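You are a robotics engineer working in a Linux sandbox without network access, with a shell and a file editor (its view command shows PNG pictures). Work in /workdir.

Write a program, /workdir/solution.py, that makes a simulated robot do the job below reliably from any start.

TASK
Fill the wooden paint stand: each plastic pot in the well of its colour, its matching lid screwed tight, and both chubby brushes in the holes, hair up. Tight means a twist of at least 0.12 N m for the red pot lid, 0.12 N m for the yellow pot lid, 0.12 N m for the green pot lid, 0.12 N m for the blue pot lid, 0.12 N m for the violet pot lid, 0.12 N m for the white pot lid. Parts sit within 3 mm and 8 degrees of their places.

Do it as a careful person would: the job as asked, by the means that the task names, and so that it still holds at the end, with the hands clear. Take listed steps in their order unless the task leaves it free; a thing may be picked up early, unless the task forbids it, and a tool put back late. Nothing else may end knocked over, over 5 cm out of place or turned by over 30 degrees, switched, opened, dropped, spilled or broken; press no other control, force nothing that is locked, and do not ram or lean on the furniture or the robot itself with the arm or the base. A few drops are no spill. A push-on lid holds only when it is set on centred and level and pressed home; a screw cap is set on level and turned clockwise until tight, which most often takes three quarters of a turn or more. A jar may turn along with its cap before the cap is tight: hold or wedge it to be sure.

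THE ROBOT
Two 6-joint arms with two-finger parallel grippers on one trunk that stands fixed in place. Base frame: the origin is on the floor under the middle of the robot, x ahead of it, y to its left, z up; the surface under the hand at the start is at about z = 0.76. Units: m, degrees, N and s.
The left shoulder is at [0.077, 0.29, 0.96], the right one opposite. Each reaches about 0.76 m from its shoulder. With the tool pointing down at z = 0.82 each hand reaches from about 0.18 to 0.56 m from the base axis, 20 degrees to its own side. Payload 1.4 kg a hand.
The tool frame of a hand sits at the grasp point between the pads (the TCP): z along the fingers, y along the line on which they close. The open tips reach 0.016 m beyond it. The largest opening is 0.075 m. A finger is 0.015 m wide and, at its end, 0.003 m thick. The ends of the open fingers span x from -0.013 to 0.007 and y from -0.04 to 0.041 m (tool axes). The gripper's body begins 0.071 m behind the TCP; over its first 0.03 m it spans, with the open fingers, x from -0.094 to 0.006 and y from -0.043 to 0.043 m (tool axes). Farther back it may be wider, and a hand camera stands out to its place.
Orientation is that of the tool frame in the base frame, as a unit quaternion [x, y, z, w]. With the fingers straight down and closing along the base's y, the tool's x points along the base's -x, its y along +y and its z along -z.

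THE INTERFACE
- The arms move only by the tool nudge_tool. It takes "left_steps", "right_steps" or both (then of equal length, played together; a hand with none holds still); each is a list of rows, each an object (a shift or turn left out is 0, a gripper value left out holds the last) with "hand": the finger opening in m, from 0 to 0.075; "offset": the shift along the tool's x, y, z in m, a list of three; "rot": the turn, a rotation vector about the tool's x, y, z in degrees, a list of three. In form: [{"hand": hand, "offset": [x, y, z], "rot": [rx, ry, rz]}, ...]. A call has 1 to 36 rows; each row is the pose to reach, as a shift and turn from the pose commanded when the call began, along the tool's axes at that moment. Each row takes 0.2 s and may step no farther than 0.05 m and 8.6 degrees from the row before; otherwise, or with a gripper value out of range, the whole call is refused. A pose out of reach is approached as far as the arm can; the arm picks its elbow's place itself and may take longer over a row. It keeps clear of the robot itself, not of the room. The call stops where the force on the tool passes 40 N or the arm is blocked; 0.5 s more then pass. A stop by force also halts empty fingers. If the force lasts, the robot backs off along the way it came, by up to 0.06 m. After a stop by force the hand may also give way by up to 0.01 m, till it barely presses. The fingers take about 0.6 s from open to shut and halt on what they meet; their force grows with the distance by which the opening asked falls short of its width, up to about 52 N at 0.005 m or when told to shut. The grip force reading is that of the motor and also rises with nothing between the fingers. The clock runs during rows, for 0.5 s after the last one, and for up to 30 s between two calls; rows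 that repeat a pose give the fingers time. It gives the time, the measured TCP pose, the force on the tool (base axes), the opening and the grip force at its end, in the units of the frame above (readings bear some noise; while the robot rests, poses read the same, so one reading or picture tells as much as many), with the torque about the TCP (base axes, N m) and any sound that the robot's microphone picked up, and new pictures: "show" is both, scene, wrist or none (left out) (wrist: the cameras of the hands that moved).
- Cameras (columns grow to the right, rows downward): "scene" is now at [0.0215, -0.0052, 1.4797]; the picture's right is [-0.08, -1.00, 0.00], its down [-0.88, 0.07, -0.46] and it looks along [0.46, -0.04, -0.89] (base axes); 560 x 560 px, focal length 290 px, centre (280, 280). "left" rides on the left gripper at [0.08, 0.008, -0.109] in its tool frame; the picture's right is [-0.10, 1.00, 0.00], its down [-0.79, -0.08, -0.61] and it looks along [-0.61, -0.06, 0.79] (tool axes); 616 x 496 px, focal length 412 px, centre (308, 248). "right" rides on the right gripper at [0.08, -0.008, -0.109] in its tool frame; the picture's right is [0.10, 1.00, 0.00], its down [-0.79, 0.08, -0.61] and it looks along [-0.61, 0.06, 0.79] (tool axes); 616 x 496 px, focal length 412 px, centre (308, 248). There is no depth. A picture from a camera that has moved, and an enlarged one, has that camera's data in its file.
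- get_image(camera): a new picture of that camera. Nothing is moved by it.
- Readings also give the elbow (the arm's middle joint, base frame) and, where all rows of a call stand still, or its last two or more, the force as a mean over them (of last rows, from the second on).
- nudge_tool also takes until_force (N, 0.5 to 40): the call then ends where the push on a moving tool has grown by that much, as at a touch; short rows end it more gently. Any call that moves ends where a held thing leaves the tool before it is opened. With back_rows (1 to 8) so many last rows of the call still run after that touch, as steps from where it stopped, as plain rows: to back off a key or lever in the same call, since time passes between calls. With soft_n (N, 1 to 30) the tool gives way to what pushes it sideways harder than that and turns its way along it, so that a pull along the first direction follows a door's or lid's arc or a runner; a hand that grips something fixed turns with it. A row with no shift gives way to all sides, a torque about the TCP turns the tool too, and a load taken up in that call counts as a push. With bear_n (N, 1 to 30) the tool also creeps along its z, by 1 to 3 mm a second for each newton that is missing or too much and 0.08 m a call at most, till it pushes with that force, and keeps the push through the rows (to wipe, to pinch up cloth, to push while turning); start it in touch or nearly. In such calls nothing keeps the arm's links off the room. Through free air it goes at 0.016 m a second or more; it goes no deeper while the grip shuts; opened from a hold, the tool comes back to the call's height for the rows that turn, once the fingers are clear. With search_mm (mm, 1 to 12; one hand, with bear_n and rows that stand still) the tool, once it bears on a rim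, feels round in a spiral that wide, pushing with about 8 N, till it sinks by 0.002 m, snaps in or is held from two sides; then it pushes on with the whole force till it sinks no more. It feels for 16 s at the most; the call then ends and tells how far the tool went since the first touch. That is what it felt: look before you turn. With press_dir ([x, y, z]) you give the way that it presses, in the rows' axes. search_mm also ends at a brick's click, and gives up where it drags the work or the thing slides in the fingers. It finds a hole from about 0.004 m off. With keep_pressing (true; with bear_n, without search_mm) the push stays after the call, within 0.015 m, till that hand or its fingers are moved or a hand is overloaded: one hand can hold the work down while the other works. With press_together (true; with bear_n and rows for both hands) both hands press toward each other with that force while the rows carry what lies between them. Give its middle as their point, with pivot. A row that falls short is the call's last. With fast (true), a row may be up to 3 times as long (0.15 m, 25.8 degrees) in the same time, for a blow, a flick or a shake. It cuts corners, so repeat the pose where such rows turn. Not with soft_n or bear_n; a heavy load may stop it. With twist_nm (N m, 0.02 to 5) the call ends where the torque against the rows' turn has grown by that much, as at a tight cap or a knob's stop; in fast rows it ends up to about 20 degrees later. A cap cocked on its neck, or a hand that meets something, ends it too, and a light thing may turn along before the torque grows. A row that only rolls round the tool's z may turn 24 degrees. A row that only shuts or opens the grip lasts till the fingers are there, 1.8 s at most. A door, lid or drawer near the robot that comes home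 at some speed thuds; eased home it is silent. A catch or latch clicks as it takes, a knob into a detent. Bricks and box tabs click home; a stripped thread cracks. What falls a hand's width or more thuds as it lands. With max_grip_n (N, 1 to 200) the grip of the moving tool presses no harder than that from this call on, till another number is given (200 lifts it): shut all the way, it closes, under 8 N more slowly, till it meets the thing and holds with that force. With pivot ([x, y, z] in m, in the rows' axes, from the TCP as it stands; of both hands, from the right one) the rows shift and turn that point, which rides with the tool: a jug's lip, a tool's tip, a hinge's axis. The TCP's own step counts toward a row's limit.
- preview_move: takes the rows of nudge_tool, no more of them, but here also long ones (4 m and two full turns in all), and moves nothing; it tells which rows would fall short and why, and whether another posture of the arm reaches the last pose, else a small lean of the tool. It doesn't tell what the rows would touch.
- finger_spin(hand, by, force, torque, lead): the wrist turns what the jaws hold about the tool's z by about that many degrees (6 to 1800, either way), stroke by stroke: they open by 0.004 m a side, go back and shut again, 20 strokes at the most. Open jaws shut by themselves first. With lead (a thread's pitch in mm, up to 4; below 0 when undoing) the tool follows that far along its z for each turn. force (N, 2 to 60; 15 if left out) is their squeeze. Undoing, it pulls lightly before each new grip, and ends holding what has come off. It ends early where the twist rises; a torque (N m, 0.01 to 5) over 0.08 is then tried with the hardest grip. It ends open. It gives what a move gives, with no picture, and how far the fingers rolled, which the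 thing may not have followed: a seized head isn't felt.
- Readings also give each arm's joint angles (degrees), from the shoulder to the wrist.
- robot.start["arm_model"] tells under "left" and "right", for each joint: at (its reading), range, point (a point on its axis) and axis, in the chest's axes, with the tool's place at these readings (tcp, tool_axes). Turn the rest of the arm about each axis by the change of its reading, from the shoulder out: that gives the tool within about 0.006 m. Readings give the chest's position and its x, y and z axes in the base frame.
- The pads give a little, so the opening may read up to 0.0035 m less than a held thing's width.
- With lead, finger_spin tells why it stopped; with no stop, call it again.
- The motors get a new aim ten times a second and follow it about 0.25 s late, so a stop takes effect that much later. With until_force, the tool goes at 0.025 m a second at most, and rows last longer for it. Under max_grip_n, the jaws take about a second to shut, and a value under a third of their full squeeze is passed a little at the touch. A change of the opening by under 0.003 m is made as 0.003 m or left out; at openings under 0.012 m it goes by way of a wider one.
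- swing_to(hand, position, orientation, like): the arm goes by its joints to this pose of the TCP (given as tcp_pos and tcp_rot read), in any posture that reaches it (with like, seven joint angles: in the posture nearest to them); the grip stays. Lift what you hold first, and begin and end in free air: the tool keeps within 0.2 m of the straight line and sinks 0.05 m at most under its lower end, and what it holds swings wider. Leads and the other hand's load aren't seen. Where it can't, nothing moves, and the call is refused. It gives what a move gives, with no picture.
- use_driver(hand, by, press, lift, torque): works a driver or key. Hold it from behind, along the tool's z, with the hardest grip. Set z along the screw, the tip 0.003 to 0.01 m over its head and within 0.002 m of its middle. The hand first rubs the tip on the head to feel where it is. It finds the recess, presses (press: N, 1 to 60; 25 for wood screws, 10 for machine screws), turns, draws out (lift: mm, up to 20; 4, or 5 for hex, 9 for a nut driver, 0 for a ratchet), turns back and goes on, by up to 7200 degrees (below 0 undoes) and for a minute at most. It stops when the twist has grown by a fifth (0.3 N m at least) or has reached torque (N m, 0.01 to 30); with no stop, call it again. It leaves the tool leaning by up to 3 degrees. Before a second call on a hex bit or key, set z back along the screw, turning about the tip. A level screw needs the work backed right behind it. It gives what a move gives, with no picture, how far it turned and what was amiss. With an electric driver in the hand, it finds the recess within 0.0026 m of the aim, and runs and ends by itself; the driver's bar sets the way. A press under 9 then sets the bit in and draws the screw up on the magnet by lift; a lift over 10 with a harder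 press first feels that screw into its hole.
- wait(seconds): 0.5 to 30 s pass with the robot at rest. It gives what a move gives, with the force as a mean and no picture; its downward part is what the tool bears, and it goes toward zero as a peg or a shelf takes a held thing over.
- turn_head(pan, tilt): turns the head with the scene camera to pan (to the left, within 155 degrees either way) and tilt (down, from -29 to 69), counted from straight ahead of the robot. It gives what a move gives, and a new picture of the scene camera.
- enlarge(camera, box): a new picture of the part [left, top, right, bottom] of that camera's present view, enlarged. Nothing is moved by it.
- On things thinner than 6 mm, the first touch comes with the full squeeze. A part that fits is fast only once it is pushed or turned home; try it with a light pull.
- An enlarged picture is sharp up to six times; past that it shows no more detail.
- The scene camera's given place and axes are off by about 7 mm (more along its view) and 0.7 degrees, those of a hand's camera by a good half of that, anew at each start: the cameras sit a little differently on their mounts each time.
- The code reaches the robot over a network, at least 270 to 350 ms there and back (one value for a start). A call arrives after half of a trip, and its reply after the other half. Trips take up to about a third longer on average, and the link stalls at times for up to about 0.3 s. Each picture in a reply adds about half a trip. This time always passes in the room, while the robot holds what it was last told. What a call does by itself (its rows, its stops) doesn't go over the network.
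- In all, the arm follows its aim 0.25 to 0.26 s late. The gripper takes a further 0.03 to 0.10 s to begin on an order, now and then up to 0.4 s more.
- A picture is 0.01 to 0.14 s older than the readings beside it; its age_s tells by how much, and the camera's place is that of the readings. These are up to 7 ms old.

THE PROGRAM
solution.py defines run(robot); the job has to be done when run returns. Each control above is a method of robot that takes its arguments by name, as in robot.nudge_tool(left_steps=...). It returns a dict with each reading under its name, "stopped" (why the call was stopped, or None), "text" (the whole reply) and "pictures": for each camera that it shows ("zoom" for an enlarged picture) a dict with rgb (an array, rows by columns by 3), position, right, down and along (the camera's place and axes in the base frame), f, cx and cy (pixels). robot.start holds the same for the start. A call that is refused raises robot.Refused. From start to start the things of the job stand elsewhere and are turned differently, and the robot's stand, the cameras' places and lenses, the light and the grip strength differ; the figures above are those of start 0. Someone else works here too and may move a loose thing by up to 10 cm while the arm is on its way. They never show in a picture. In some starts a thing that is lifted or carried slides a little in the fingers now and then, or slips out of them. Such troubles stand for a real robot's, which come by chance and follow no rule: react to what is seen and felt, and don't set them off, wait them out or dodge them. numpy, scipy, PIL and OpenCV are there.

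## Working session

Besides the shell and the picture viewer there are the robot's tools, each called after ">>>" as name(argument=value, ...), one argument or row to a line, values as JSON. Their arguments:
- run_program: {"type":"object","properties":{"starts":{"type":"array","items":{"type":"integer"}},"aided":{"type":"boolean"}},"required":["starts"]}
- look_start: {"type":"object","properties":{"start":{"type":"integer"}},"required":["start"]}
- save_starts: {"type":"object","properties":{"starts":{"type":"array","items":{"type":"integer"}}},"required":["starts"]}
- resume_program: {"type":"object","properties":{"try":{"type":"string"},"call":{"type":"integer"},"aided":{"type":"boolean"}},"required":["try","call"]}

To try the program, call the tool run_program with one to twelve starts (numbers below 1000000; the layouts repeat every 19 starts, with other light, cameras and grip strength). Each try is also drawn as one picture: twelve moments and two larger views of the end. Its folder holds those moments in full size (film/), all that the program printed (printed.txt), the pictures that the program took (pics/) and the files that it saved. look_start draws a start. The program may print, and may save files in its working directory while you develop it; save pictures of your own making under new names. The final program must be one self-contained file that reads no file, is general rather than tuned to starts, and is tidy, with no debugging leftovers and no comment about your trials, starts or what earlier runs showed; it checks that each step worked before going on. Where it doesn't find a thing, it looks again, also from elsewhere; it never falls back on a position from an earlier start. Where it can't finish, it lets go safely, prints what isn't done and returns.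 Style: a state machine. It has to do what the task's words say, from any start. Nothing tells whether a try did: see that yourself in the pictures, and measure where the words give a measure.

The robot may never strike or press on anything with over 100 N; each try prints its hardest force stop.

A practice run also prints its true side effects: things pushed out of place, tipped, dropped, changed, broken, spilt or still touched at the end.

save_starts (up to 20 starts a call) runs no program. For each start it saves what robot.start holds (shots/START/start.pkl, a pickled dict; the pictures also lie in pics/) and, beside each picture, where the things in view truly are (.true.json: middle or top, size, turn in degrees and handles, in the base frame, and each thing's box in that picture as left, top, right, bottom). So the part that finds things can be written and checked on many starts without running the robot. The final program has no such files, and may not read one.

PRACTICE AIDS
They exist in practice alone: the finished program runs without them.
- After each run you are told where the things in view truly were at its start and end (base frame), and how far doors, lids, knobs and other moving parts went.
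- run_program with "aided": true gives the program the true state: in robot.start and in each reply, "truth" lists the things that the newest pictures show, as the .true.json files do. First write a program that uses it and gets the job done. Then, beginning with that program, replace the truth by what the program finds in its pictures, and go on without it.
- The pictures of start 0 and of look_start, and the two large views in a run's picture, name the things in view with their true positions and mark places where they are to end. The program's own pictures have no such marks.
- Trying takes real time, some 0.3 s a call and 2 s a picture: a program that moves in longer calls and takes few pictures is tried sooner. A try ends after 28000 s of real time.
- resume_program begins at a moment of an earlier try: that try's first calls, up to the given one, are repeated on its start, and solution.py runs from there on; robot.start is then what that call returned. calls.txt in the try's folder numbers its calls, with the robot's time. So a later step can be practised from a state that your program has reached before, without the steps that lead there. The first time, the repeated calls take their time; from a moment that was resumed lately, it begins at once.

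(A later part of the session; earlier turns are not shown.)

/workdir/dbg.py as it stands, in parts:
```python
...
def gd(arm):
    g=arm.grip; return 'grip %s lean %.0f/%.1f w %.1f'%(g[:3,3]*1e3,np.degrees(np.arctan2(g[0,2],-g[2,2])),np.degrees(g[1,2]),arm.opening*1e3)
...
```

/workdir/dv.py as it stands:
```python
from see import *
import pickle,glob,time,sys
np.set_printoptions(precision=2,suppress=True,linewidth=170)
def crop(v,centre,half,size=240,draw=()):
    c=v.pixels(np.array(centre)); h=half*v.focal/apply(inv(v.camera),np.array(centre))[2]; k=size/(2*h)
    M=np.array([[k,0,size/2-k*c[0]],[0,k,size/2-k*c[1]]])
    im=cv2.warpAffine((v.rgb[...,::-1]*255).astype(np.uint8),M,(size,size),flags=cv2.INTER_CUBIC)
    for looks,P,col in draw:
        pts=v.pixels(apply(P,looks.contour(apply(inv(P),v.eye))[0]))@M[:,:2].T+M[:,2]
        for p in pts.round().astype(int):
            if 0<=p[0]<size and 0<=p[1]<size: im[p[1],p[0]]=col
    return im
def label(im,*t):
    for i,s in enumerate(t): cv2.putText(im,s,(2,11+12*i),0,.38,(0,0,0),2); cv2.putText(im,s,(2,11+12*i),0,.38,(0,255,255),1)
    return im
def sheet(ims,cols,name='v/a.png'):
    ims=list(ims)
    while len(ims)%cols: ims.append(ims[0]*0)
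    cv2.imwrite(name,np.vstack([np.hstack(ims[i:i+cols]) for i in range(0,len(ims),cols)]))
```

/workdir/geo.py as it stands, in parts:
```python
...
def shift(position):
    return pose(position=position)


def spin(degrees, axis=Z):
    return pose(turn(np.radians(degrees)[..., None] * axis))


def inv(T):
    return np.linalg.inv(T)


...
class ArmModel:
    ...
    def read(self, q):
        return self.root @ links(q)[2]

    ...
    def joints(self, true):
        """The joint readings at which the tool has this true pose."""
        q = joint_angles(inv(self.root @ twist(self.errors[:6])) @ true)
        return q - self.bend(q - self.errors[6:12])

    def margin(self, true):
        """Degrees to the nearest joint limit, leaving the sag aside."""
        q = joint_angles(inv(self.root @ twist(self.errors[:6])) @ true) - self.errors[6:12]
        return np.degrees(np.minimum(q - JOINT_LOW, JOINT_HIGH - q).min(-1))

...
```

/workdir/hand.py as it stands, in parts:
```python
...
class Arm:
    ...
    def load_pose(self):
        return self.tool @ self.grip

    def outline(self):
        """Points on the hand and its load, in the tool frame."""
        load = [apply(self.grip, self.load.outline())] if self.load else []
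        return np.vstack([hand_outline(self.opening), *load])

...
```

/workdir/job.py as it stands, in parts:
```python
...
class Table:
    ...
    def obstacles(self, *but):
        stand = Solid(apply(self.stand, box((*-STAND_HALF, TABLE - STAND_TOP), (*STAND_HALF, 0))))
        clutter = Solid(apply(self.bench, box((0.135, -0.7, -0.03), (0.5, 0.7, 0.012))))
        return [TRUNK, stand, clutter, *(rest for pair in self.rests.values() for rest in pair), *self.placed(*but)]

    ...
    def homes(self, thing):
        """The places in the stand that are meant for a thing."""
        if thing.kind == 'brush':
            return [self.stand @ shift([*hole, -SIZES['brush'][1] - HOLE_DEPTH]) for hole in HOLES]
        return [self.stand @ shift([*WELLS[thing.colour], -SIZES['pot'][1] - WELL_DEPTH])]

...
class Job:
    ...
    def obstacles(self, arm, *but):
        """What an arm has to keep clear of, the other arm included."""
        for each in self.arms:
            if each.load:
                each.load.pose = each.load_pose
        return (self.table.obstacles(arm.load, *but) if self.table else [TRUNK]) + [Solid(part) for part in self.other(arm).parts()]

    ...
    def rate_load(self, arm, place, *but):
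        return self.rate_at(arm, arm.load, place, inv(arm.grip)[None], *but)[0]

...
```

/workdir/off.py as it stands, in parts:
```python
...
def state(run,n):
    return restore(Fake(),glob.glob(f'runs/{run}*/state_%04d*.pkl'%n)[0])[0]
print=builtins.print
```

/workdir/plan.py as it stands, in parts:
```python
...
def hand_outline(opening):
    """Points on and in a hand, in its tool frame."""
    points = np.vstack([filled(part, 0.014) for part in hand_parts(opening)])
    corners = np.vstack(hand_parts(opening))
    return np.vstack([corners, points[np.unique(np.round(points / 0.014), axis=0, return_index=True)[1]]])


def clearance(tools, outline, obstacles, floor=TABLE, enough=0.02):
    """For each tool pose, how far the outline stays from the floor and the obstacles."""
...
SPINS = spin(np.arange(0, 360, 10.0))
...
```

View /workdir/v/a.png

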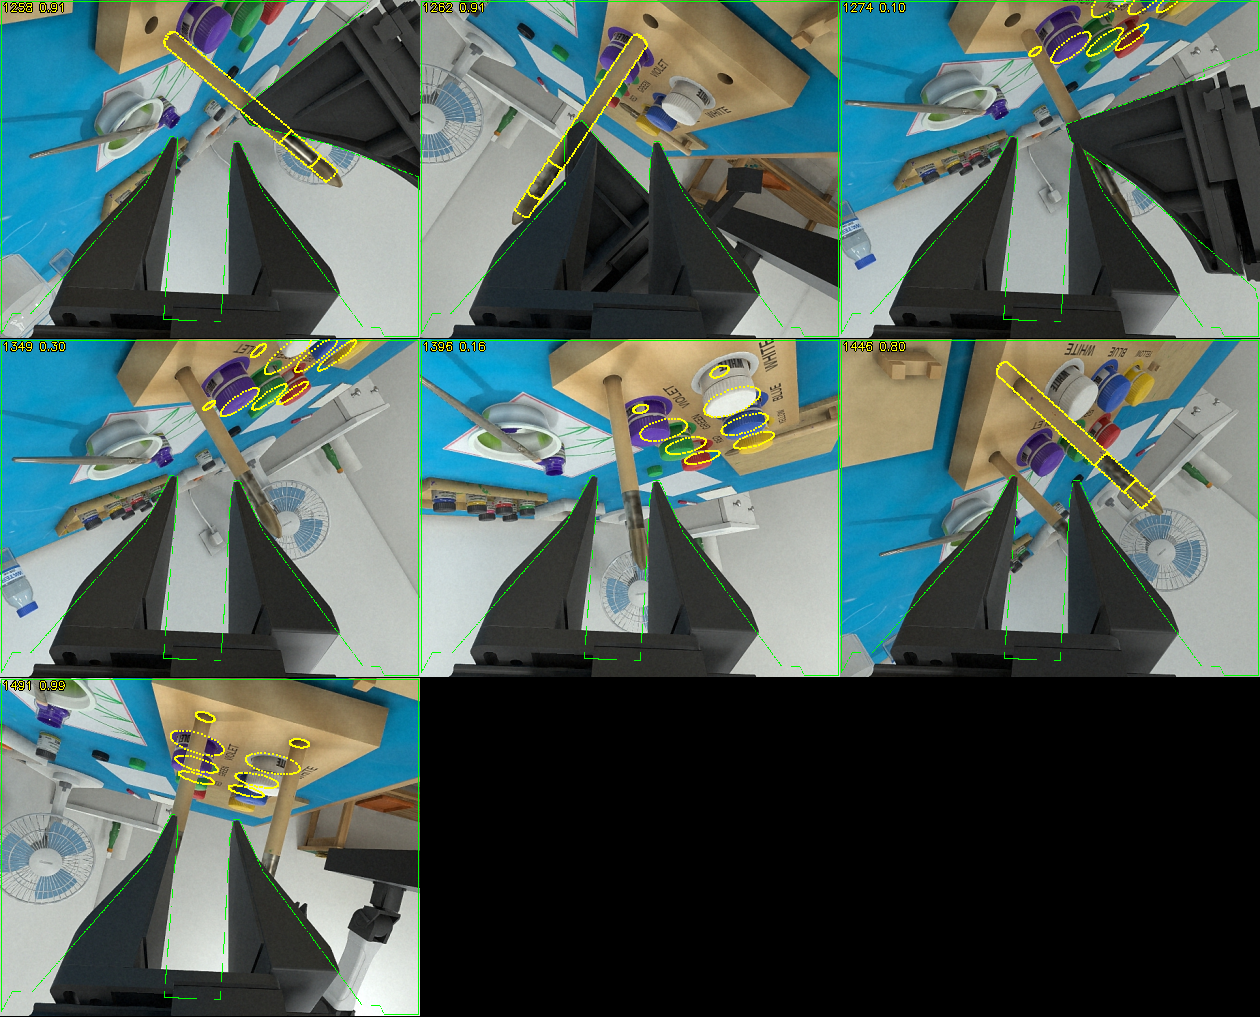

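```bash
cd /workdir && for s in 0 5 7; do echo == $s; awk '/plant_brush/{f=1} f' runs/036_start$s/log.txt | grep -B7 "no free way" | cut -c1-170 | head -32; done; echo == 11;  awk '/stage_pot white/{f=1} f' runs/036_start11/log.txt | grep -v "stops so far: 1, the hardest at 43 N$" | cut -c1-190 | head -90
```

```text
== 0
#1883 plant_brush chubby brush t=3200 real=2528
  #1891 anchor [ 2.9 -0.9 -2.8] [ 0.   0.3 -0.4]
trouble: the stand is not where it was
#1895 recover chubby brush t=3231 real=2560
#1895 survey chubby brush t=3231 real=2560
  lost []
#1902 put_aside chubby brush t=3248 real=2581
trouble: the left arm finds no free way
#1902 recover chubby brush t=3248 real=2581
#1902 survey chubby brush t=3248 real=2581
  lost []
#1905 put_aside chubby brush t=3248 real=2586
trouble: the left arm finds no free way
== 5
  #1452 held left chubby brush 2 moved [0.7 1.1 0.3] 0.3 deg m0.85 err [ 0.6  0.7 -2.5] tilt 0/0
  #1464 INSERT left chubby brush False [ 1.9 -1.3 19.1] tilt 1.3 grip [42.1  1.1 11.3] lean -83/0.1 w 10.2 landed 2 0.4
trouble: the stand is not where it was
#1470 recover chubby brush t=2783 real=1980
#1470 survey chubby brush t=2783 real=1980
  lost []
#1476 put_aside chubby brush t=2798 real=1996
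trouble: the left arm finds no free way
#1476 recover chubby brush t=2798 real=1997
#1476 survey chubby brush t=2798 real=1997
  lost []
#1479 put_aside chubby brush t=2798 real=2000
trouble: the left arm finds no free way
#1479 recover chubby brush t=2798 real=2001
#1479 survey chubby brush t=2798 real=2001
  lost []
#1482 put_aside chubby brush t=2798 real=2004
trouble: the left arm finds no free way
== 7
  lost []
#1724 plant_brush chubby brush t=2994 real=2165
trouble: the stand is not where it was
#1733 recover chubby brush t=3020 real=2194
#1733 survey chubby brush t=3020 real=2194
  lost []
#1740 put_aside chubby brush t=3038 real=2219
trouble: the right arm finds no free way
#1740 recover chubby brush t=3038 real=2219
#1740 survey chubby brush t=3038 real=2219
  lost []
#1743 put_aside chubby brush t=3038 real=2224
trouble: the right arm finds no free way
#1743 recover chubby brush t=3038 real=2224
#1743 survey chubby brush t=3038 real=2224
  lost []
#1746 put_aside chubby brush t=3038 real=2231
trouble: the right arm finds no free way
== 11
#1044 stage_pot white t=1979 real=1306
  #1049 rest white pot 1 [282.9 402.  788.5] m0.91 err [1.  3.1 1.5] tilt 1/0
  #1052 rest white pot 2 [283.4 403.1 790. ] m0.91 err [1.5 4.2 3. ] tilt 1/0
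  #1059 take left white pot grip [-0.7  0.   4.4] lean 0/-0.0 w 34.4
  #1062 held left white pot 1 moved [-0.4 -0.   0.9] 0.8 deg m0.90 err [0.7 2.8 2.3] tilt 1/0
  #1066 held left white pot 1 moved [ 0.  -0.  -0.1] 0.2 deg m0.91 err [-1.4  0.2 -0.5] tilt 0/1
  #1072 down left [254.7 -38.9 779. ]
#1072 set_lid white t=2035 real=1338
  #1079 rest white lid 1 [ 247.  -385.6  773.7] m0.92 err [ 1.1 -0.5  0.7] tilt 24/23
  #1082 rest white lid 2 [ 245.  -386.7  770.8] m0.80 err [-0.8 -1.6 -2.2] tilt 24/23
  #1089 take right white lid grip [-2.7  0.  14.3] lean 38/-0.0 w 35.6
  #1092 held right white lid 1 moved [ 0.9 -0.2 -2. ] 1.8 deg m0.96 err [-0.6 -0.3 -1. ] tilt 21/14
  #1095 held right white lid 1 moved [ 0.3 -0.  -0.4] 1.3 deg m0.98 err [-2.2  0.4 -0.1] tilt 1/7
trouble: the white pot is not where it was
#1097 recover white t=2084 real=1368
#1097 survey white t=2084 real=1368
  lost []
#1102 stage_pot white t=2092 real=1380
#1102 put_aside white t=2092 real=1380
trouble: the right arm finds no free way
#1102 recover white t=2092 real=1381
#1102 survey white t=2092 real=1381
  lost []
#1105 stage_pot white t=2092 real=1388
#1105 set_lid white t=2092 real=1388
  #1109 held right white lid 1 moved [ 0.1  0.  -0.1] 0.7 deg m0.98 err [-1.2  1.4  0. ] tilt 1/6
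trouble: the white pot is not where it was
#1111 recover white t=2110 real=1399
#1111 survey white t=2110 real=1399
  lost []
#1116 stage_pot white t=2119 real=1411
#1116 put_aside white t=2119 real=1411
trouble: the right arm finds no free way
#1116 recover white t=2119 real=1412
#1116 survey white t=2119 real=1412
  lost []
#1119 stage_pot white t=2119 real=1418
#1119 set_lid white t=2119 real=1418
  #1123 held right white lid 1 moved [-0. -0.  0.] 0.5 deg m0.97 err [-1.9  1.1 -0.6] tilt 1/6
trouble: the white pot is not where it was
#1125 recover white t=2137 real=1428
#1125 survey white t=2137 real=1428
  lost ['white pot']
#1130 seek white t=2145 real=1443
#1138 stage_pot white t=2145 real=1467
#1138 put_aside white t=2145 real=1467
  #1150 LAG right cmd [ 250.  -108.   757.8] read [256.6 -88.7 796.7] deg [ 4.2 -2.7 -0.8] q [  36.4   55.4   82.2   90.5  -31.5 -116.4]
  #1151 LAG right cmd [ 250.  -108.   757.8] read [253.4 -93.4 801.1] deg [ 3.9 -2.6  1. ] q [  36.3   54.3   83.6   90.5  -31.1 -114.8]
  #1152 SAYS nudge_tool stops so far: 1, the hardest at 43 N | stopped in row 2 (right hand): the force on the tool passed its limit at 43 N (the readings are from after the stop); the comma
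trouble: the right arm stopped in row 2 (right hand): the force on the tool passed its limit at 43 N (the readings are from after the stop); the commanded pose is now the measured one
#1152 recover white t=2195 real=1499
trouble: the right arm fell short
#1154 recover white t=2197 real=1500
#1156 survey white t=2201 real=1507
  #1158 LAG right cmd [ 273.6 -515.2  972. ] read [ 286.9 -512.6  958.9] deg [-1.4 -0.1 -1.6] q [-43.8  22.8  82.8  80.6  -8.7 -30.3]
  #1159 LAG right cmd [ 143.4 -556.7 1000. ] read [ 158.1 -557.7  984.2] deg [-1.2  1.1 -1.2] q [-70.   11.4  91.3  78.4  -1.2   0.8]
  lost []
#1162 plant_brush chubby brush t=2217 real=1527
  #1163 LAG right cmd [ 143.4 -556.7 1000. ] read [ 157.2 -557.8  985. ] deg [-1.2  0.9 -1.1] q [-70.2  11.1  91.4  78.3  -1.2   0.7]
  #1167 rest chubby brush 1 [ 319.  -159.9  786. ] m0.59 err [-1.8  1.2  2. ] tilt 92/90
  #1170 rest chubby brush 2 [ 319.8 -162.   783.7] m0.75 err [-1.  -0.9 -0.3] tilt 90/90
  #1177 take right chubby brush grip [41.6  0.  11.6] lean -82/-0.0 w 10.1
  #1187 anchor [-0.4  0.8 -0.5] [-0.1 -0.   0.3]
  #1190 anchor [-0.4  1.  -0.5] [-0.3 -0.   0.1]
  #1190 held right chubby brush 2 moved [0.9 0.3 0.6] 0.8 deg m0.81 err [-0.7  0.2 -1.5] tilt 0/0
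  #1208 INSERT right chubby brush True [ 1.3  1.9 -1.5] tilt 0.8 grip [42.5  0.3 12.1] lean -82/0.8 w 10.1 landed 3 1.9
  SEATED chubby brush off [1.4 1.6 1. ] tilt 1
#1212 inspect_brush chubby brush t=2319 real=1602
trouble: the stand is not where it was
#1215 recover chubby brush t=2325 real=1605
not done: white
not done: chubby brush
not done: chubby brush
END #1215 t=2325 real=1605 done 5 troubles 8
```

```bash
cd /workdir && python3 rv.py 036_start11 1095-1102 1109-1111 1125-1128
```

```text
(no output)
```

View /workdir/v/a.png

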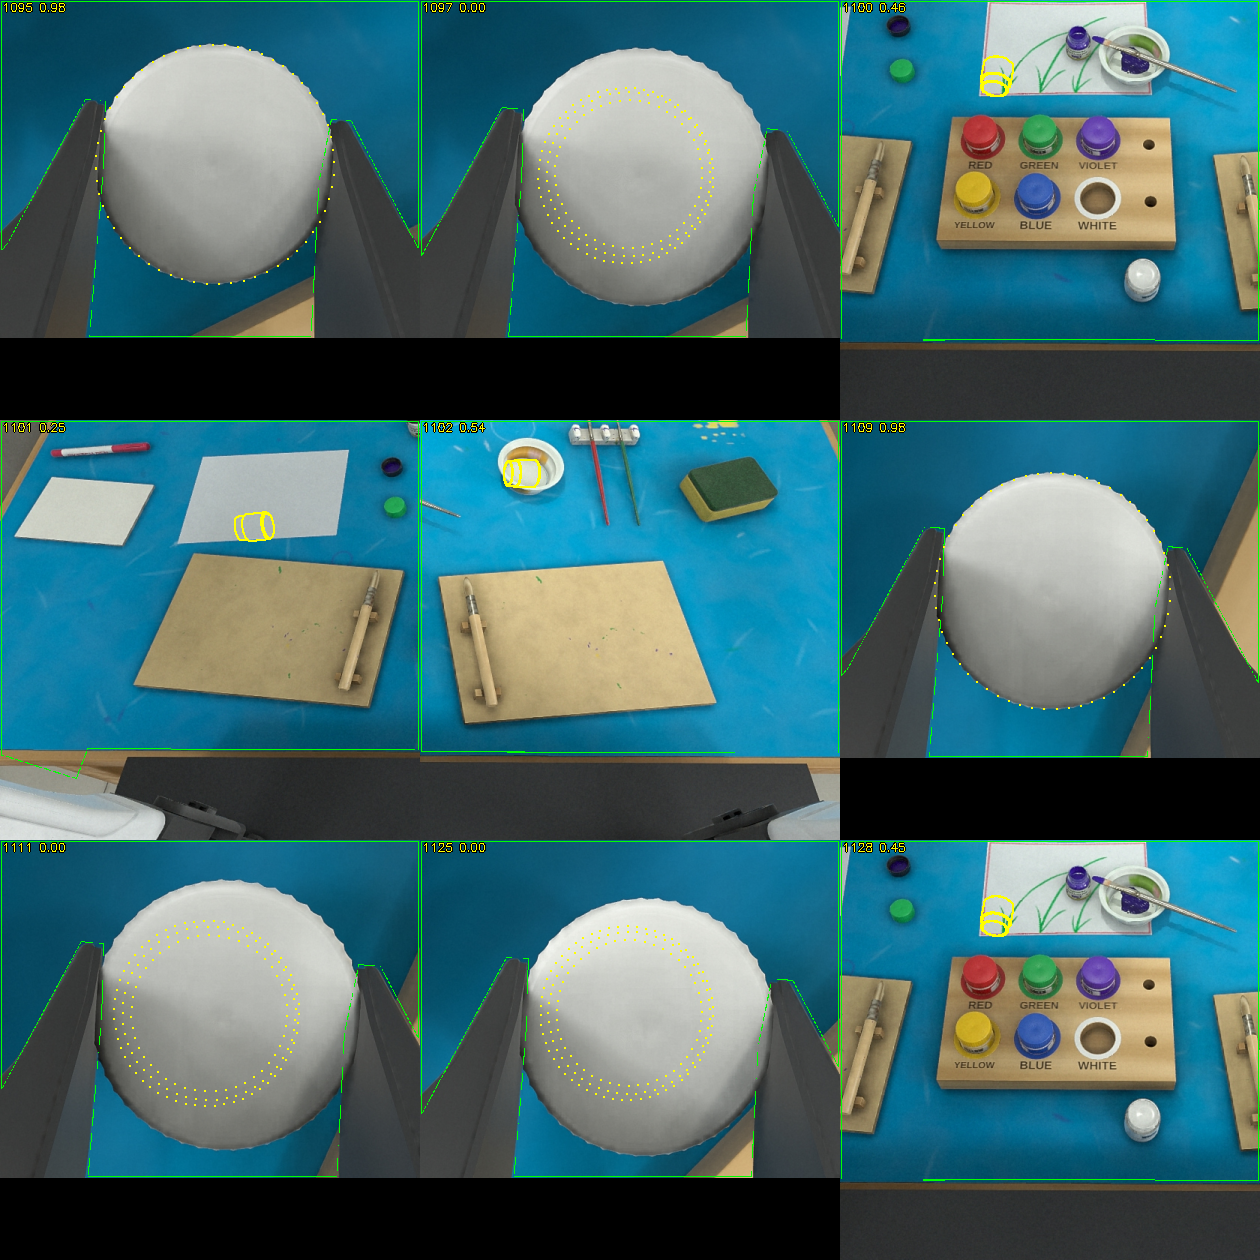

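```bash
cd /workdir && cat off.py; cat > t27.py <<'EOF'
exec(open('off.py').read())
J=state('036_start7',1740)
arm=next(a for a in J.arms if a.load); thing=arm.load
print(gd(arm), J.table.stand[:3,3])
strip,handy=J.table.strip(); print(len(strip), np.unique(strip[:,0,3].round(2)))
lying = shift(thing.radius * Z) @ spin(np.array([90.0, 270, 0, 180])) @ spin(90.0, Y)
for i,st in enumerate(lying):
  for drop in (0,.004,.01):
    ps=shift(drop*Z)@strip[::3]@st
    rooms=clearance(ps,thing.outline(),J.table.obstacles(thing),0,.05)
    r=np.array([J.rate_load(arm,p).max() for p in ps])
    print(i,drop,np.isfinite(r).sum(),len(r),rooms.max().round(3),(rooms[np.isfinite(r)]).round(3))
EOF
python3 t27.py; echo == 4; awk '/stage_pot red/{f=1} f' runs/036_start4/log.txt | cut -c1-190 | head -60
```

```text
# offline restore of a logged state
import sys,glob,types,re
src=open('solution.py').read(); exec(src)
class Fake:
    Refused=RuntimeError; start={}
def state(run,n):
    return restore(Fake(),glob.glob(f'runs/{run}*/state_%04d*.pkl'%n)[0])[0]
print=builtins.print
grip [47.9 -1.6 10.2] lean -84/-0.7 w 10.2 [ 0.4 -0.1  0.8]
25 [0.3]
0 0 0 9 0.05 []
0 0.004 0 9 0.05 []
0 0.01 0 9 0.05 []
1 0 0 9 0.05 []
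1 0.004 0 9 0.05 []
1 0.01 0 9 0.05 []
2 0 0 9 -0.009 []
2 0.004 0 9 -0.01 []
2 0.01 0 9 -0.011 []
3 0 0 9 -0.009 []
3 0.004 0 9 -0.01 []
3 0.01 0 9 -0.011 []
== 4
#50 stage_pot red t=142 real=144
  #54 rest red pot 1 [348.1 422.  781.4] m0.84 err [0.5 3.3 3.4] tilt 92/90
  #57 rest red pot 2 [346.5 423.4 782.7] m0.86 err [-1.1  4.6  4.7] tilt 91/90
  #64 take left red pot grip [ 2.6 -0.   7.9] lean 67/0.0 w 34.7
  #67 held left red pot 1 moved [-1.3  0.7  2.2] 0.1 deg m0.89 err [-0.2  4.2  4.2] tilt 91/89
  #74 held left red pot 1 moved [ 2.   2.3 -0.6] 1.0 deg m0.73 err [ 0.9 -0.8 -1.6] tilt 120/119
  #77 held left red pot 2 moved [ 3.8  1.  -2.2] 0.6 deg m0.75 err [ 0.7  2.9 -1.9] tilt 119/119
trouble: the right hand does not hold the red pot
#84 recover red t=212 real=200
#86 survey red t=215 real=202
  lost []
#93 stage_pot red t=234 real=221
  #100 held left red pot 1 moved [ 0.7  3.2 -0.8] 1.4 deg m0.69 err [ 0.1  0.5 -1.1] tilt 120/119
  #103 held left red pot 2 moved [ 1.9  1.8 -2.5] 0.9 deg m0.78 err [-0.5  2.5 -0.7] tilt 119/119
trouble: the right hand does not hold the red pot
#110 recover red t=278 real=252
#112 survey red t=282 real=254
  lost []
#119 stage_pot red t=296 real=270
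  #126 held left red pot 1 moved [ 4.2  2.8 -1.6] 2.7 deg m0.66 err [ 2.1  2.6 -1.9] tilt 120/119
  #129 held left red pot 2 moved [ 4.3  1.7 -1. ] 0.8 deg m0.74 err [ 0.8  2.5 -2.7] tilt 119/119
trouble: the right hand does not hold the red pot
#136 recover red t=338 real=300
#138 survey red t=342 real=302
  lost []
#145 put_aside green t=358 real=318
#153 survey green t=379 real=329
  lost []
#158 stage_pot green t=390 real=339
  #163 rest green pot 1 [480.5 297.4 788.9] m0.85 err [-0.   0.7  1.9] tilt 1/0
  #166 rest green pot 2 [480.8 297.5 790.1] m0.86 err [0.2 0.7 3.1] tilt 1/0
  #173 take left green pot grip [0.2 0.  5.4] lean 0/-0.0 w 34.3
  #176 held left green pot 1 moved [-1.8  0.7  1.5] 1.3 deg m0.94 err [0.  2.9 2.6] tilt 2/1
  #179 held left green pot 1 moved [-0.2 -0.   0.2] 0.0 deg m0.95 err [-3.  -1.2 -0.9] tilt 0/1
  #185 down left [372.4 -39.  779. ]
#185 set_lid green t=441 real=367
  #192 rest green lid 1 [ 377.8 -398.6  772.7] m0.98 err [ 0.2 -3.3  1.7] tilt 15/16
  #195 rest green lid 2 [ 377.7 -400.2  769.4] m0.94 err [ 0.1 -4.9 -1.6] tilt 15/16
  #202 take right green lid grip [ 1.4  0.  12.5] lean -0/-0.0 w 35.6
  #205 held right green lid 1 moved [-1.   0.2 -1.1] 1.4 deg m0.96 err [ 0.1 -3.4 -0.2] tilt 14/17
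  #208 held right green lid 1 moved [-0.1 -0.   0.2] 0.9 deg m0.90 err [ 0.4  0.4 -1.4] tilt 1/3
  #210 rest green pot 1 [375.9 -38.6 779.1] m0.89 err [0.3 0.6 0.1] tilt 1/0
  #222 INSERT right green lid True [ 1.2  0.9 -1.9] tilt 0.5 grip [ 0.3  0.2 11.6] lean -1/-2.2 w 35.6 landed 1 0.4
#224 screw_lid green t=512 real=409
  #270 held right green jar 1 moved [-0.2 -0.   0.7] 0.4 deg m0.84 err [ 0.2  0.5 -2.2] tilt 0/1
#270 tighten_lid green t=610 real=465
  #277 held right green jar 1 moved [-8.3  2.8 -5.9] 1.5 deg m0.75 err [-4.2 -1.5  0.9] tilt 90/90
  #280 held right green jar 2 moved [-6.2  1.1 -6.3] 0.8 deg m0.73 err [-1.6 -2.1  0.9] tilt 90/90
  #287 take left green jar grip [-2.4 -0.  15.4] lean -180/0.0 w 34.3
  #287 met at [-118.8   -0.6  936.5] axis [-0. -1.  0.]
  twists 31.5 0 6 4 5 6 15 12 12 22 15 41 56
  #305 held right green jar 1 moved [ 0.   0.1 -0.1] 0.3 deg m0.77 err [ 4.   4.1 -2.5] tilt 90/90
#305 seat_jar green t=678 real=514
  #309 held right green jar 1 moved [-0.1 -0.1  0.2] 0.2 deg m0.84 err [ 0.3  1.5 -2.5] tilt 0/1
  #315 down right [372.5   1.  779. ]
  #322 rest green jar 1 [372.   -1.4 778.3] m0.75 err [-0.5 -0.1 -0.7] tilt 3/0
  #325 rest green jar 2 [372.9  -2.2 777. ] m0.73 err [ 0.3 -1.  -2. ] tilt 1/0
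  #332 take left green jar grip [ 5.8  0.  22.5] lean -23/0.0 w 35.6
  #335 held left green jar 1 moved [-0.4  0.4  0.2] 0.5 deg m0.79 err [-0.1 -2.  -1.8] tilt 1/1
  #338 held left green jar 1 moved [ 0.   0.  -0.1] 0.1 deg m0.74 err [ 1.2 -0.2 -2.2] tilt 0/2
```

```bash
cd /workdir && cat > t27.py <<'EOF'
exec(open('off.py').read())
np.set_printoptions(precision=3)
J=state('036_start7',1740)
arm=next(a for a in J.arms if a.load); thing=arm.load
strip,handy=J.table.strip()
lying = shift(thing.radius * Z) @ spin(np.array([90.0, 270, 0, 180])) @ spin(90.0, Y)
for st in lying[:2]:
  p=shift(.004*Z)@strip[10]@st
  tools=p@SPINS@inv(arm.grip)
  k=np.argsort(tools[:,2,2])[:3]
  print(p[:3,3],arm.model.margin(tools[k]),np.degrees(arm.model.joints(tools[k])),[clearance(tools[k],hand_outline(thing.opening),[o]) for o in J.table.obstacles(thing)][:3])
EOF
python3 t27.py; sed -n 78,88p runs/036_start4/calls.txt | cut -c1-200; python3 rv.py 036_start4 67 74-77 100-103 126-129
```

```text
[ 0.289 -0.073  0.77 ] [44.727 36.112 52.391] [[ 59.647  42.493  96.116  42.315   3.382 -33.397]
 [ 56.198  46.964  88.439  51.001  -4.575 -37.945]
 [ 63.348  39.505 102.511  34.596  12.001 -29.238]] [array([-0.001, -0.004, -0.004]), array([-0.001, -0.004, -0.004]), array([-0.001, -0.004, -0.004])]
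[ 0.289 -0.073  0.77 ] [-1.112 -4.317  2.243] [[ 31.138  16.031 142.28   14.891  -4.743 118.112]
 [ 35.043  11.142 150.806   2.644   1.165 121.317]
 [ 27.967  22.487 133.311  26.674  -9.578 114.757]] [array([-0.001, -0.004, -0.004]), array([-0.001, -0.004, -0.004]), array([-0.001, -0.004, -0.004])]
78 204.3 s nudge_tool
79 205.4 s nudge_tool
80 206.7 s nudge_tool
81 207.9 s nudge_tool
82 209.1 s nudge_tool
83 210.3 s nudge_tool
84 211.9 s nudge_tool
85 213.3 s nudge_tool
86 215.3 s nudge_tool
87 221.0 s nudge_tool
88 225.8 s nudge_tool
```

View /workdir/v/a.png

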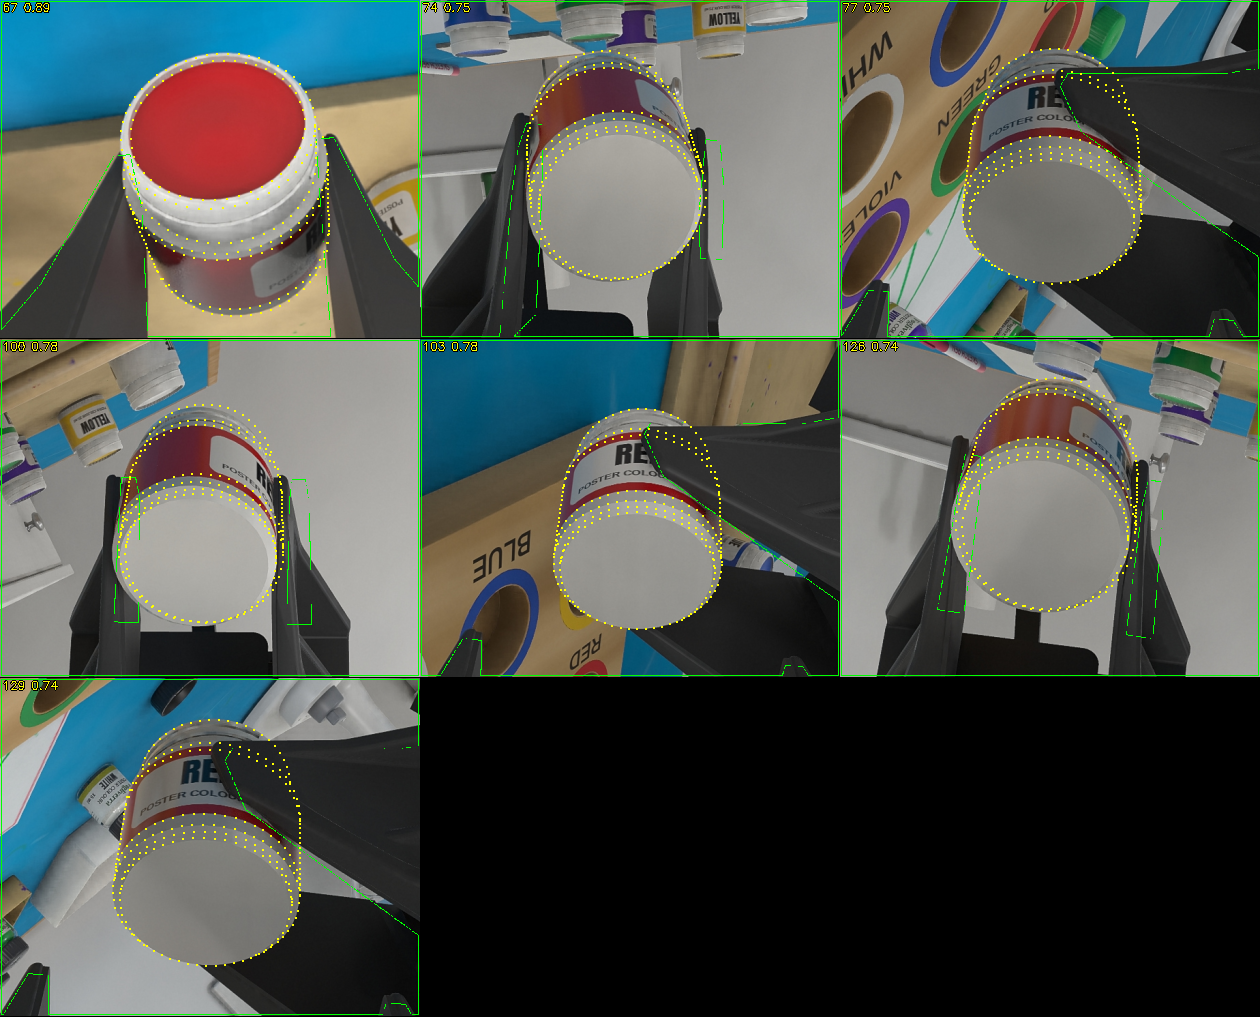

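```bash
cd /workdir && awk '/seat_jar red/{f=1} f' runs/036_start6/log.txt | cut -c1-170 | head -42; echo; grep -B12 -A8 "#1231 LAG" runs/036_start6/log.txt | cut -c1-170; echo == 4; grep -B6 -A12 "#552 INSERT" runs/036_start4/log.txt | cut -c1-170; echo == 2; grep -B6 -A16 "#1205 LAG" runs/036_start2/log.txt | cut -c1-170
```

```text
#261 seat_jar red t=578 real=455
  #265 held right red jar 1 moved [ 0. -0.  0.] 0.2 deg m0.82 err [-0.2  0.8 -1.3] tilt 0/1
  #271 down right [430.    3.4 779. ]
  #279 rest red jar 1 [429.8   3.  777.7] m0.89 err [-1.3 -0.5 -1.3] tilt 1/0
  #282 rest red jar 2 [430.5   3.3 778.4] m0.69 err [-0.5 -0.2 -0.6] tilt 3/0
  #289 take left red jar grip [ 9.5 -0.  20.7] lean -37/0.0 w 36.0
  #292 held left red jar 1 moved [-1.7  0.1  0.9] 0.3 deg m0.72 err [-1.  -0.3 -0. ] tilt 4/1
  #295 held left red jar 1 moved [-0.1  0.   0.2] 0.1 deg m0.73 err [0.1 0.1 0.3] tilt 0/3
  #297 anchor [-0.5  0.2 -0.5] [-0.1 -0.1  0.1]
  #307 INSERT left red jar False [ 0.1  0.1 10.2] tilt 0.3 grip [ 7.7  0.1 21.7] lean -38/0.2 w 36.0 landed 1 0.1
  #310 held left red jar 1 moved [-0. -0.  0.] 0.1 deg m0.71 err [ 0.  -1.2  0.6] tilt 1/2
  #312 anchor [-0.1  1.2 -1.3] [ 0.  -0.1  0.2]
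  #317 INSERT left red jar False [ 1.3  0.8 10.1] tilt 0.2 grip [ 7.7  0.1 21.8] lean -38/0.4 w 36.0 landed 0 0.6
  #320 held left red jar 1 moved [-0.  0.  0.] 0.1 deg m0.71 err [-0.7 -1.3  0.5] tilt 1/2
  #322 anchor [ 0.2  1.7 -1.3] [ 0.  -0.2  0.2]
  #327 INSERT left red jar False [ 1.1 -1.8 10.7] tilt 0.5 grip [ 7.7  0.1 21.8] lean -38/0.4 w 36.0 landed 0 0.5
  #330 held left red jar 1 moved [-0.  -0.   0.1] 0.2 deg m0.71 err [ 0.3 -0.7  0.6] tilt 1/2
  #332 anchor [-0.3  0.5 -1.3] [ 0.  -0.2  0.2]
  #348 INSERT left red jar False [ 5.9 -2.4 11.8] tilt 1.3 grip [ 7.6  0.1 21.9] lean -38/0.3 w 36.0 landed 3 0.9
trouble: the red jar does not go into its well
#349 recover red t=730 real=557
#349 survey red t=730 real=557
  lost []
#354 put_aside green t=738 real=571
#362 survey green t=762 real=584
  lost []
#367 stage_pot green t=770 real=594
  #372 rest green pot 1 [467.  188.6 788.1] m0.87 err [-1.1 -1.   1.1] tilt 2/0
  #375 rest green pot 2 [467.4 190.5 788.7] m0.85 err [-0.6  1.   1.7] tilt 1/0
  #382 take left green pot grip [ 0.3 -0.   4.9] lean 0/0.0 w 34.7
  #385 held left green pot 1 moved [-1.2  0.1  1.5] 0.3 deg m0.93 err [ 0.3 -0.3  0.5] tilt 2/1
  #388 held left green pot 1 moved [-0.2 -0.   0.3] 0.0 deg m0.94 err [-0.7 -0.7 -0.3] tilt 0/2
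  #394 down left [430.1 -36.6 779. ]
#394 set_lid green t=824 real=619
  #402 rest green lid 1 [ 526.  -319.   773.6] m0.98 err [ 0.9  0.4 -0.4] tilt 1/0
  #405 rest green lid 2 [ 525.6 -321.   772.1] m0.97 err [ 0.5 -1.5 -1.9] tilt 2/0
  #412 take right green lid grip [-0.6 -0.  12.3] lean 0/0.0 w 35.6
  #415 held right green lid 1 moved [ 1.   0.1 -1.2] 0.3 deg m0.98 err [ 0.4 -2.3 -0.5] tilt 2/1
  #418 held right green lid 1 moved [ 0.2 -0.  -0.2] 0.3 deg m0.91 err [ 0.8  0.4 -1.5] tilt 1/1
  #420 rest green pot 1 [431.5 -35.2 780.1] m0.76 err [0.4 0.3 1.1] tilt 1/0
  #428 INSERT right green lid True [ 0.2  0.2 -2. ] tilt 0.1 grip [ 0.5  0.1 10.9] lean 0/-0.5 w 35.6 landed 0 0.5
#430 screw_lid green t=890 real=648

  #1179 held right blue jar 1 moved [-0.  -0.2  0.1] 0.4 deg m0.77 err [-1.2  1.4 -2. ] tilt 1/0
  #1185 down right [430.    3.4 779. ]
  #1190 rest blue jar 1 [429.1   3.8 781.2] m0.92 err [-1.   1.2  2.2] tilt 5/0
  #1193 rest blue jar 2 [429.9   3.  777.7] m0.79 err [-0.1  0.4 -1.3] tilt 3/0
  #1200 take right blue jar grip [ 6.1  0.  23.1] lean -22/-0.0 w 35.6
  #1203 held right blue jar 1 moved [-1.4  0.1  1.1] 3.9 deg m0.75 err [ 1.5 -1.  -0.9] tilt 1/1
  #1206 held right blue jar 1 moved [-0.2 -0.   0.4] 0.1 deg m0.76 err [ 0.9 -0.5 -1.9] tilt 0/1
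  #1212 down right [430.    3.4 779. ]
  #1216 rest blue jar 1 [428.1   3.2 777.9] m0.95 err [ 1.  -0.3 -1.1] tilt 1/0
  #1219 rest blue jar 2 [427.5   4.  778.3] m0.82 err [ 0.4  0.5 -0.7] tilt 3/0
  #1226 take right blue jar grip [ 4.3  0.  23.3] lean -22/-0.0 w 35.6
  #1229 held right blue jar 1 moved [-1.1  0.2  1.1] 4.0 deg m0.77 err [ 0.7 -1.1 -1.6] tilt 1/1
  #1231 LAG right cmd [518.3 -38.4 836.9] read [482.9 -50.2 830.9] deg [-1.3  9.3  0.2] q [30.8 71.7 25.  79.9  0.4 -0.5]
trouble: the right arm has not arrived
#1231 recover blue t=2367 real=1602
#1231 survey blue t=2367 real=1602
  #1232 LAG right cmd [ 508.8 -403.1 1028.1] read [ 517.  -401.1 1010.5] deg [-4.9 -6.9  1.2] q [-14.3  32.3  57.   65.5  -5.3  -0.3]
  #1233 LAG right cmd [ 143.4 -556.7 1000. ] read [ 160.3 -554.3  925.8] deg [-8.8  0.6 -0.3] q [-73.5  11.7 104.6  64.5  -8.8  -1.9]
trouble: the right arm has not arrived
#1233 recover blue t=2377 real=1613
#1233 survey blue t=2377 real=1613
== 4
  #527 rest violet jar 1 [373.2  -2.5 775.7] m0.68 err [ 1.6 -0.3 -3.3] tilt 6/0
  #530 rest violet jar 2 [370.9  -4.  778.1] m0.68 err [-0.6 -1.7 -0.9] tilt 1/0
  #537 take left violet jar grip [ 9.5 -0.  20.6] lean -31/0.0 w 35.7
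  #540 held left violet jar 1 moved [-0.1  0.7 -0.6] 4.2 deg m0.71 err [-1.8 -1.3 -0.6] tilt 4/1
  #543 held left violet jar 1 moved [ 0.1 -0.  -0.1] 1.5 deg m0.59 err [ 0.5  1.1 -1. ] tilt 1/3
  #545 anchor [-0.5 -1.2 -0.5] [-0.3 -0.   0. ]
  #552 INSERT left violet jar False [ 1.3 -0.6 10.6] tilt 0.1 grip [ 9.6  0.7 20. ] lean -33/0.0 w 35.7 landed 0 0.9
  #555 held left violet jar 1 moved [ 0. -0. -0.] 1.6 deg m0.69 err [ 0.2  0.1 -0.7] tilt 2/1
  #557 anchor [-0.1  0.2 -0.6] [-0.3 -0.1  0. ]
  #567 INSERT left violet jar False [ 0.2 -0.3 10.4] tilt 0.3 grip [ 9.6  0.6 20. ] lean -35/-0.1 w 35.7 landed 1 0.6
  #570 held left violet jar 1 moved [-0.1 -0.   0.1] 0.2 deg m0.69 err [ 0.  -0.3 -0.7] tilt 1/2
  #572 anchor [ 0.   0.5 -0.7] [-0.2 -0.1  0.1]
  #581 INSERT left violet jar False [-0.3 -1.3 10.1] tilt 0.3 grip [ 9.5  0.6 20.1] lean -35/-0.3 w 35.7 landed 1 0.7
  #584 held left violet jar 1 moved [ 0. -0. -0.] 0.1 deg m0.70 err [-0.4  0.   0. ] tilt 1/2
  #586 anchor [-0.3 -0.2 -1.1] [-0.2 -0.2  0. ]
  #592 INSERT left violet jar True [ 0.7  0.1 -1.6] tilt 0.1 grip [ 9.5  0.6 20.1] lean -35/-0.4 w 35.7 landed 0 0.7
  SEATED violet jar off [0.1 0.1 0. ] tilt 0
#595 inspect_jar violet t=1208 real=817
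  INSPECT violet jar 0.73 [-1.   0.1 -0.3] tilt 1.3
== 2
  #1134 rest white pot 1 [288.1 -37.4 780.1] m0.94 err [ 0.2 -0.9  1.1] tilt 0/0
  #1149 INSERT right white lid True [-0.5 -0.4  0.3] tilt 0.1 grip [ 1.2 -0.2 10.2] lean -3/0.1 w 35.8 landed 2 0.5
#1151 screw_lid white t=2168 real=1455
  #1197 held right white jar 1 moved [ 0.5 -0.1 -0.1] 3.4 deg m0.92 err [ 0.6 -2.2 -0.4] tilt 3/1
#1197 tighten_lid white t=2269 real=1527
  #1204 held right white jar 1 moved [-3.6  1.2 -2.3] 2.2 deg m0.67 err [-2.2 -2.   1.4] tilt 87/88
  #1205 LAG left cmd [304.6  99.7 875.9] read [301.  102.3 865.7] deg [-0.5  0.8 -6.3] q [ -7.3  31.8 155.5 -80.9  81.   -9.4]
  #1207 held right white jar 2 moved [-1.7  0.5 -5.3] 3.3 deg m0.68 err [-0.6 -5.2  0.9] tilt 87/88
  #1208 LAG left cmd [301.   92.1 876.4] read [295.4  94.2 865.5] deg [-0.5  0.9 -6.9] q [ -9.2  32.1 155.3 -81.1  80.8 -10.6]
  #1209 LAG left cmd [303.6  84.  881.1] read [297.   86.7 867.8] deg [-0.4  0.9 -8.1] q [-10.7  32.3 154.  -81.8  80.8 -10.4]
  #1210 LAG left cmd [309.4  74.9 890.1] read [305.1  78.5 875.7] deg [-0.5  0.9 -7.4] q [-12.1  31.  152.4 -81.5  80.8  -6.4]
  #1215 LAG left cmd [312.9  45.  903.6] read [309.3  48.6 889.7] deg [-0.2  1.2 -6. ] q [-18.1  28.6 151.1 -82.8  76.   -1.3]
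  #1218 take left white jar grip [-17.6   0.   16.6] lean -178/-0.0 w 34.3
  #1218 met at [-119.4   28.5  934.5] axis [-0. -1.  0.]
  twists 39 0 4 3 8 4 5 12 13 13 18 17 17 24 49
  #1234 LAG left cmd [321.4  93.7 881.9] read [317.4  94.8 870.3] deg [-0.2  0.9 -6.8] q [ -8.3  32.9 151.2 -81.   81.1 -11.5]
  #1238 held right white jar 1 moved [-0.3  0.1  0.5] 0.3 deg m0.69 err [-0.3  0.8 -0.4] tilt 90/87
#1238 seat_jar white t=2344 real=1596
  #1242 held right white jar 1 moved [-0.2 -0.1  0.3] 0.7 deg m0.86 err [-0.  -0.5 -1.3] tilt 0/2
  #1244 anchor [ 0.6 -0.2  0.3] [-0.1  0.1 -0.1]
  #1252 INSERT right white jar True [ 0.5  0.6 -0.8] tilt 0.4 grip [ 0.3 -0.1 27.3] lean 3/-0.1 w 35.5 landed 0 0.2
  SEATED white jar off [-0.3  1.2  0. ] tilt 0
#1255 inspect_jar white t=2373 real=1624
```

```bash
cd /workdir && ls runs/036_start6/ | grep state_12; cat > t27.py <<'EOF'
exec(open('off.py').read())
np.set_printoptions(precision=3)
J=state('036_start6',1231)
arm=J.arms[1]; thing=arm.load
print(arm.read, np.degrees(arm.joints), J.arms[0].readings['right_joint angles'], J.arms[0].readings['right_force'], J.arms[0].readings['text'])
home=J.table.homes(thing)[0]
print(J.rate_load(arm,home))
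tools=home@SPINS@inv(arm.grip); k=J.rate_load(arm,home).argmax()
print(np.degrees(arm.model.joints(shift(np.array([0,.03,.045])[:,None]*Z)@tools[k])), np.degrees(arm.model.errors[6:12]))
print(J.table.stand[:3,3], arm.load_pose[:3,3])
EOF
python3 t27.py; grep -n "^12[23][0-9] " runs/036_start6/calls.txt | tail -12
```

```text
state_1231_recover.pkl
state_1231_survey.pkl
state_1233_recover.pkl
state_1233_survey.pkl
state_1237_recover.pkl
state_1237_seat_jar.pkl
state_1237_survey.pkl
state_1240_put_aside.pkl
state_1248_survey.pkl
state_1253_stage_pot.pkl
state_1280_set_lid.pkl
[[-0.854 -0.518  0.054  0.483]
 [-0.518  0.855  0.023 -0.05 ]
 [-0.058 -0.008 -0.998  0.831]
 [ 0.     0.     0.     1.   ]] [30.756 71.742 25.044 79.886  0.426 -0.47 ] [30.7, 72.0, 0.0, 24.5, 80.2, 90.4, -0.5] [-8.0, -2.0, 0.0] time: 2367.2
left_tcp_pos: [0.1433, 0.5567, 0.9998]
left_tcp_rot: [-0.588, 0.809, -0.001, 0.002]
left_force: [-0.1, -0.5, -0.1]
left_moment: [0.01, -0.03, 0.0]
left_grip_width: 0.0525
left_gripper_force: 0.1
left_joint angles: [-72.1, 9.2, 0.0, 90.1, 80.6, 89.8, -0.1]
left_elbow: [0.0791, 0.3589, 1.221]
right_tcp_pos: [0.4829, -0.0502, 0.8309]
right_tcp_rot: [-0.269, 0.963, 0.004, 0.029]
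right_force: [-8.0, -2.0, 0.0]
right_moment: [-0.08, 0.16, -0.03]
right_grip_width: 0.0356
right_gripper_force: 51.7
right_joint angles: [30.7, 72.0, 0.0, 24.5, 80.2, 90.4, -0.5]
right_elbow: [0.293, -0.1611, 1.041]
right joints allow a turn about the tool's z of: [120.0, -120.0]
chest position: [-0.0002, -0.0002, 0.9601]
chest axes: [[1.0, 0.0, 0.0001], [0.0, 1.0, 0.0], [-0.0001, 0.0, 1.0]]
head pan, tilt: [0.1, 60.0]
[ -inf  -inf  -inf  -inf  -inf  -inf  -inf  -inf  -inf  -inf  -inf  -inf  -inf  -inf  -inf  -inf  -inf  -inf  -inf  -inf  -inf 1.718 1.674  -inf  -inf  -inf  -inf  -inf
  -inf  -inf  -inf  -inf  -inf  -inf  -inf  -inf]
[[30.34  66.009 38.832 56.32   1.581 -1.221]
 [30.324 66.893 30.272 63.996  1.576 -1.235]
 [30.317 69.393 21.859 69.912  1.574 -1.243]] [-0.095 -1.096 -0.125  0.447 -1.509  1.185]
[ 0.565 -0.046  0.788] [ 0.48  -0.05   0.804]
1228:1228 2358.6 s wait
1229:1229 2359.0 s enlarge
1230:1230 2365.1 s nudge_tool
1231:1231 2367.2 s nudge_tool
1232:1232 2372.9 s nudge_tool
1233:1233 2377.2 s nudge_tool
1234:1234 2379.6 s nudge_tool
1235:1235 2380.0 s enlarge
1236:1236 2380.5 s enlarge
1237:1237 2381.1 s enlarge
1238:1238 2383.1 s enlarge
1239:1239 2383.6 s enlarge
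```

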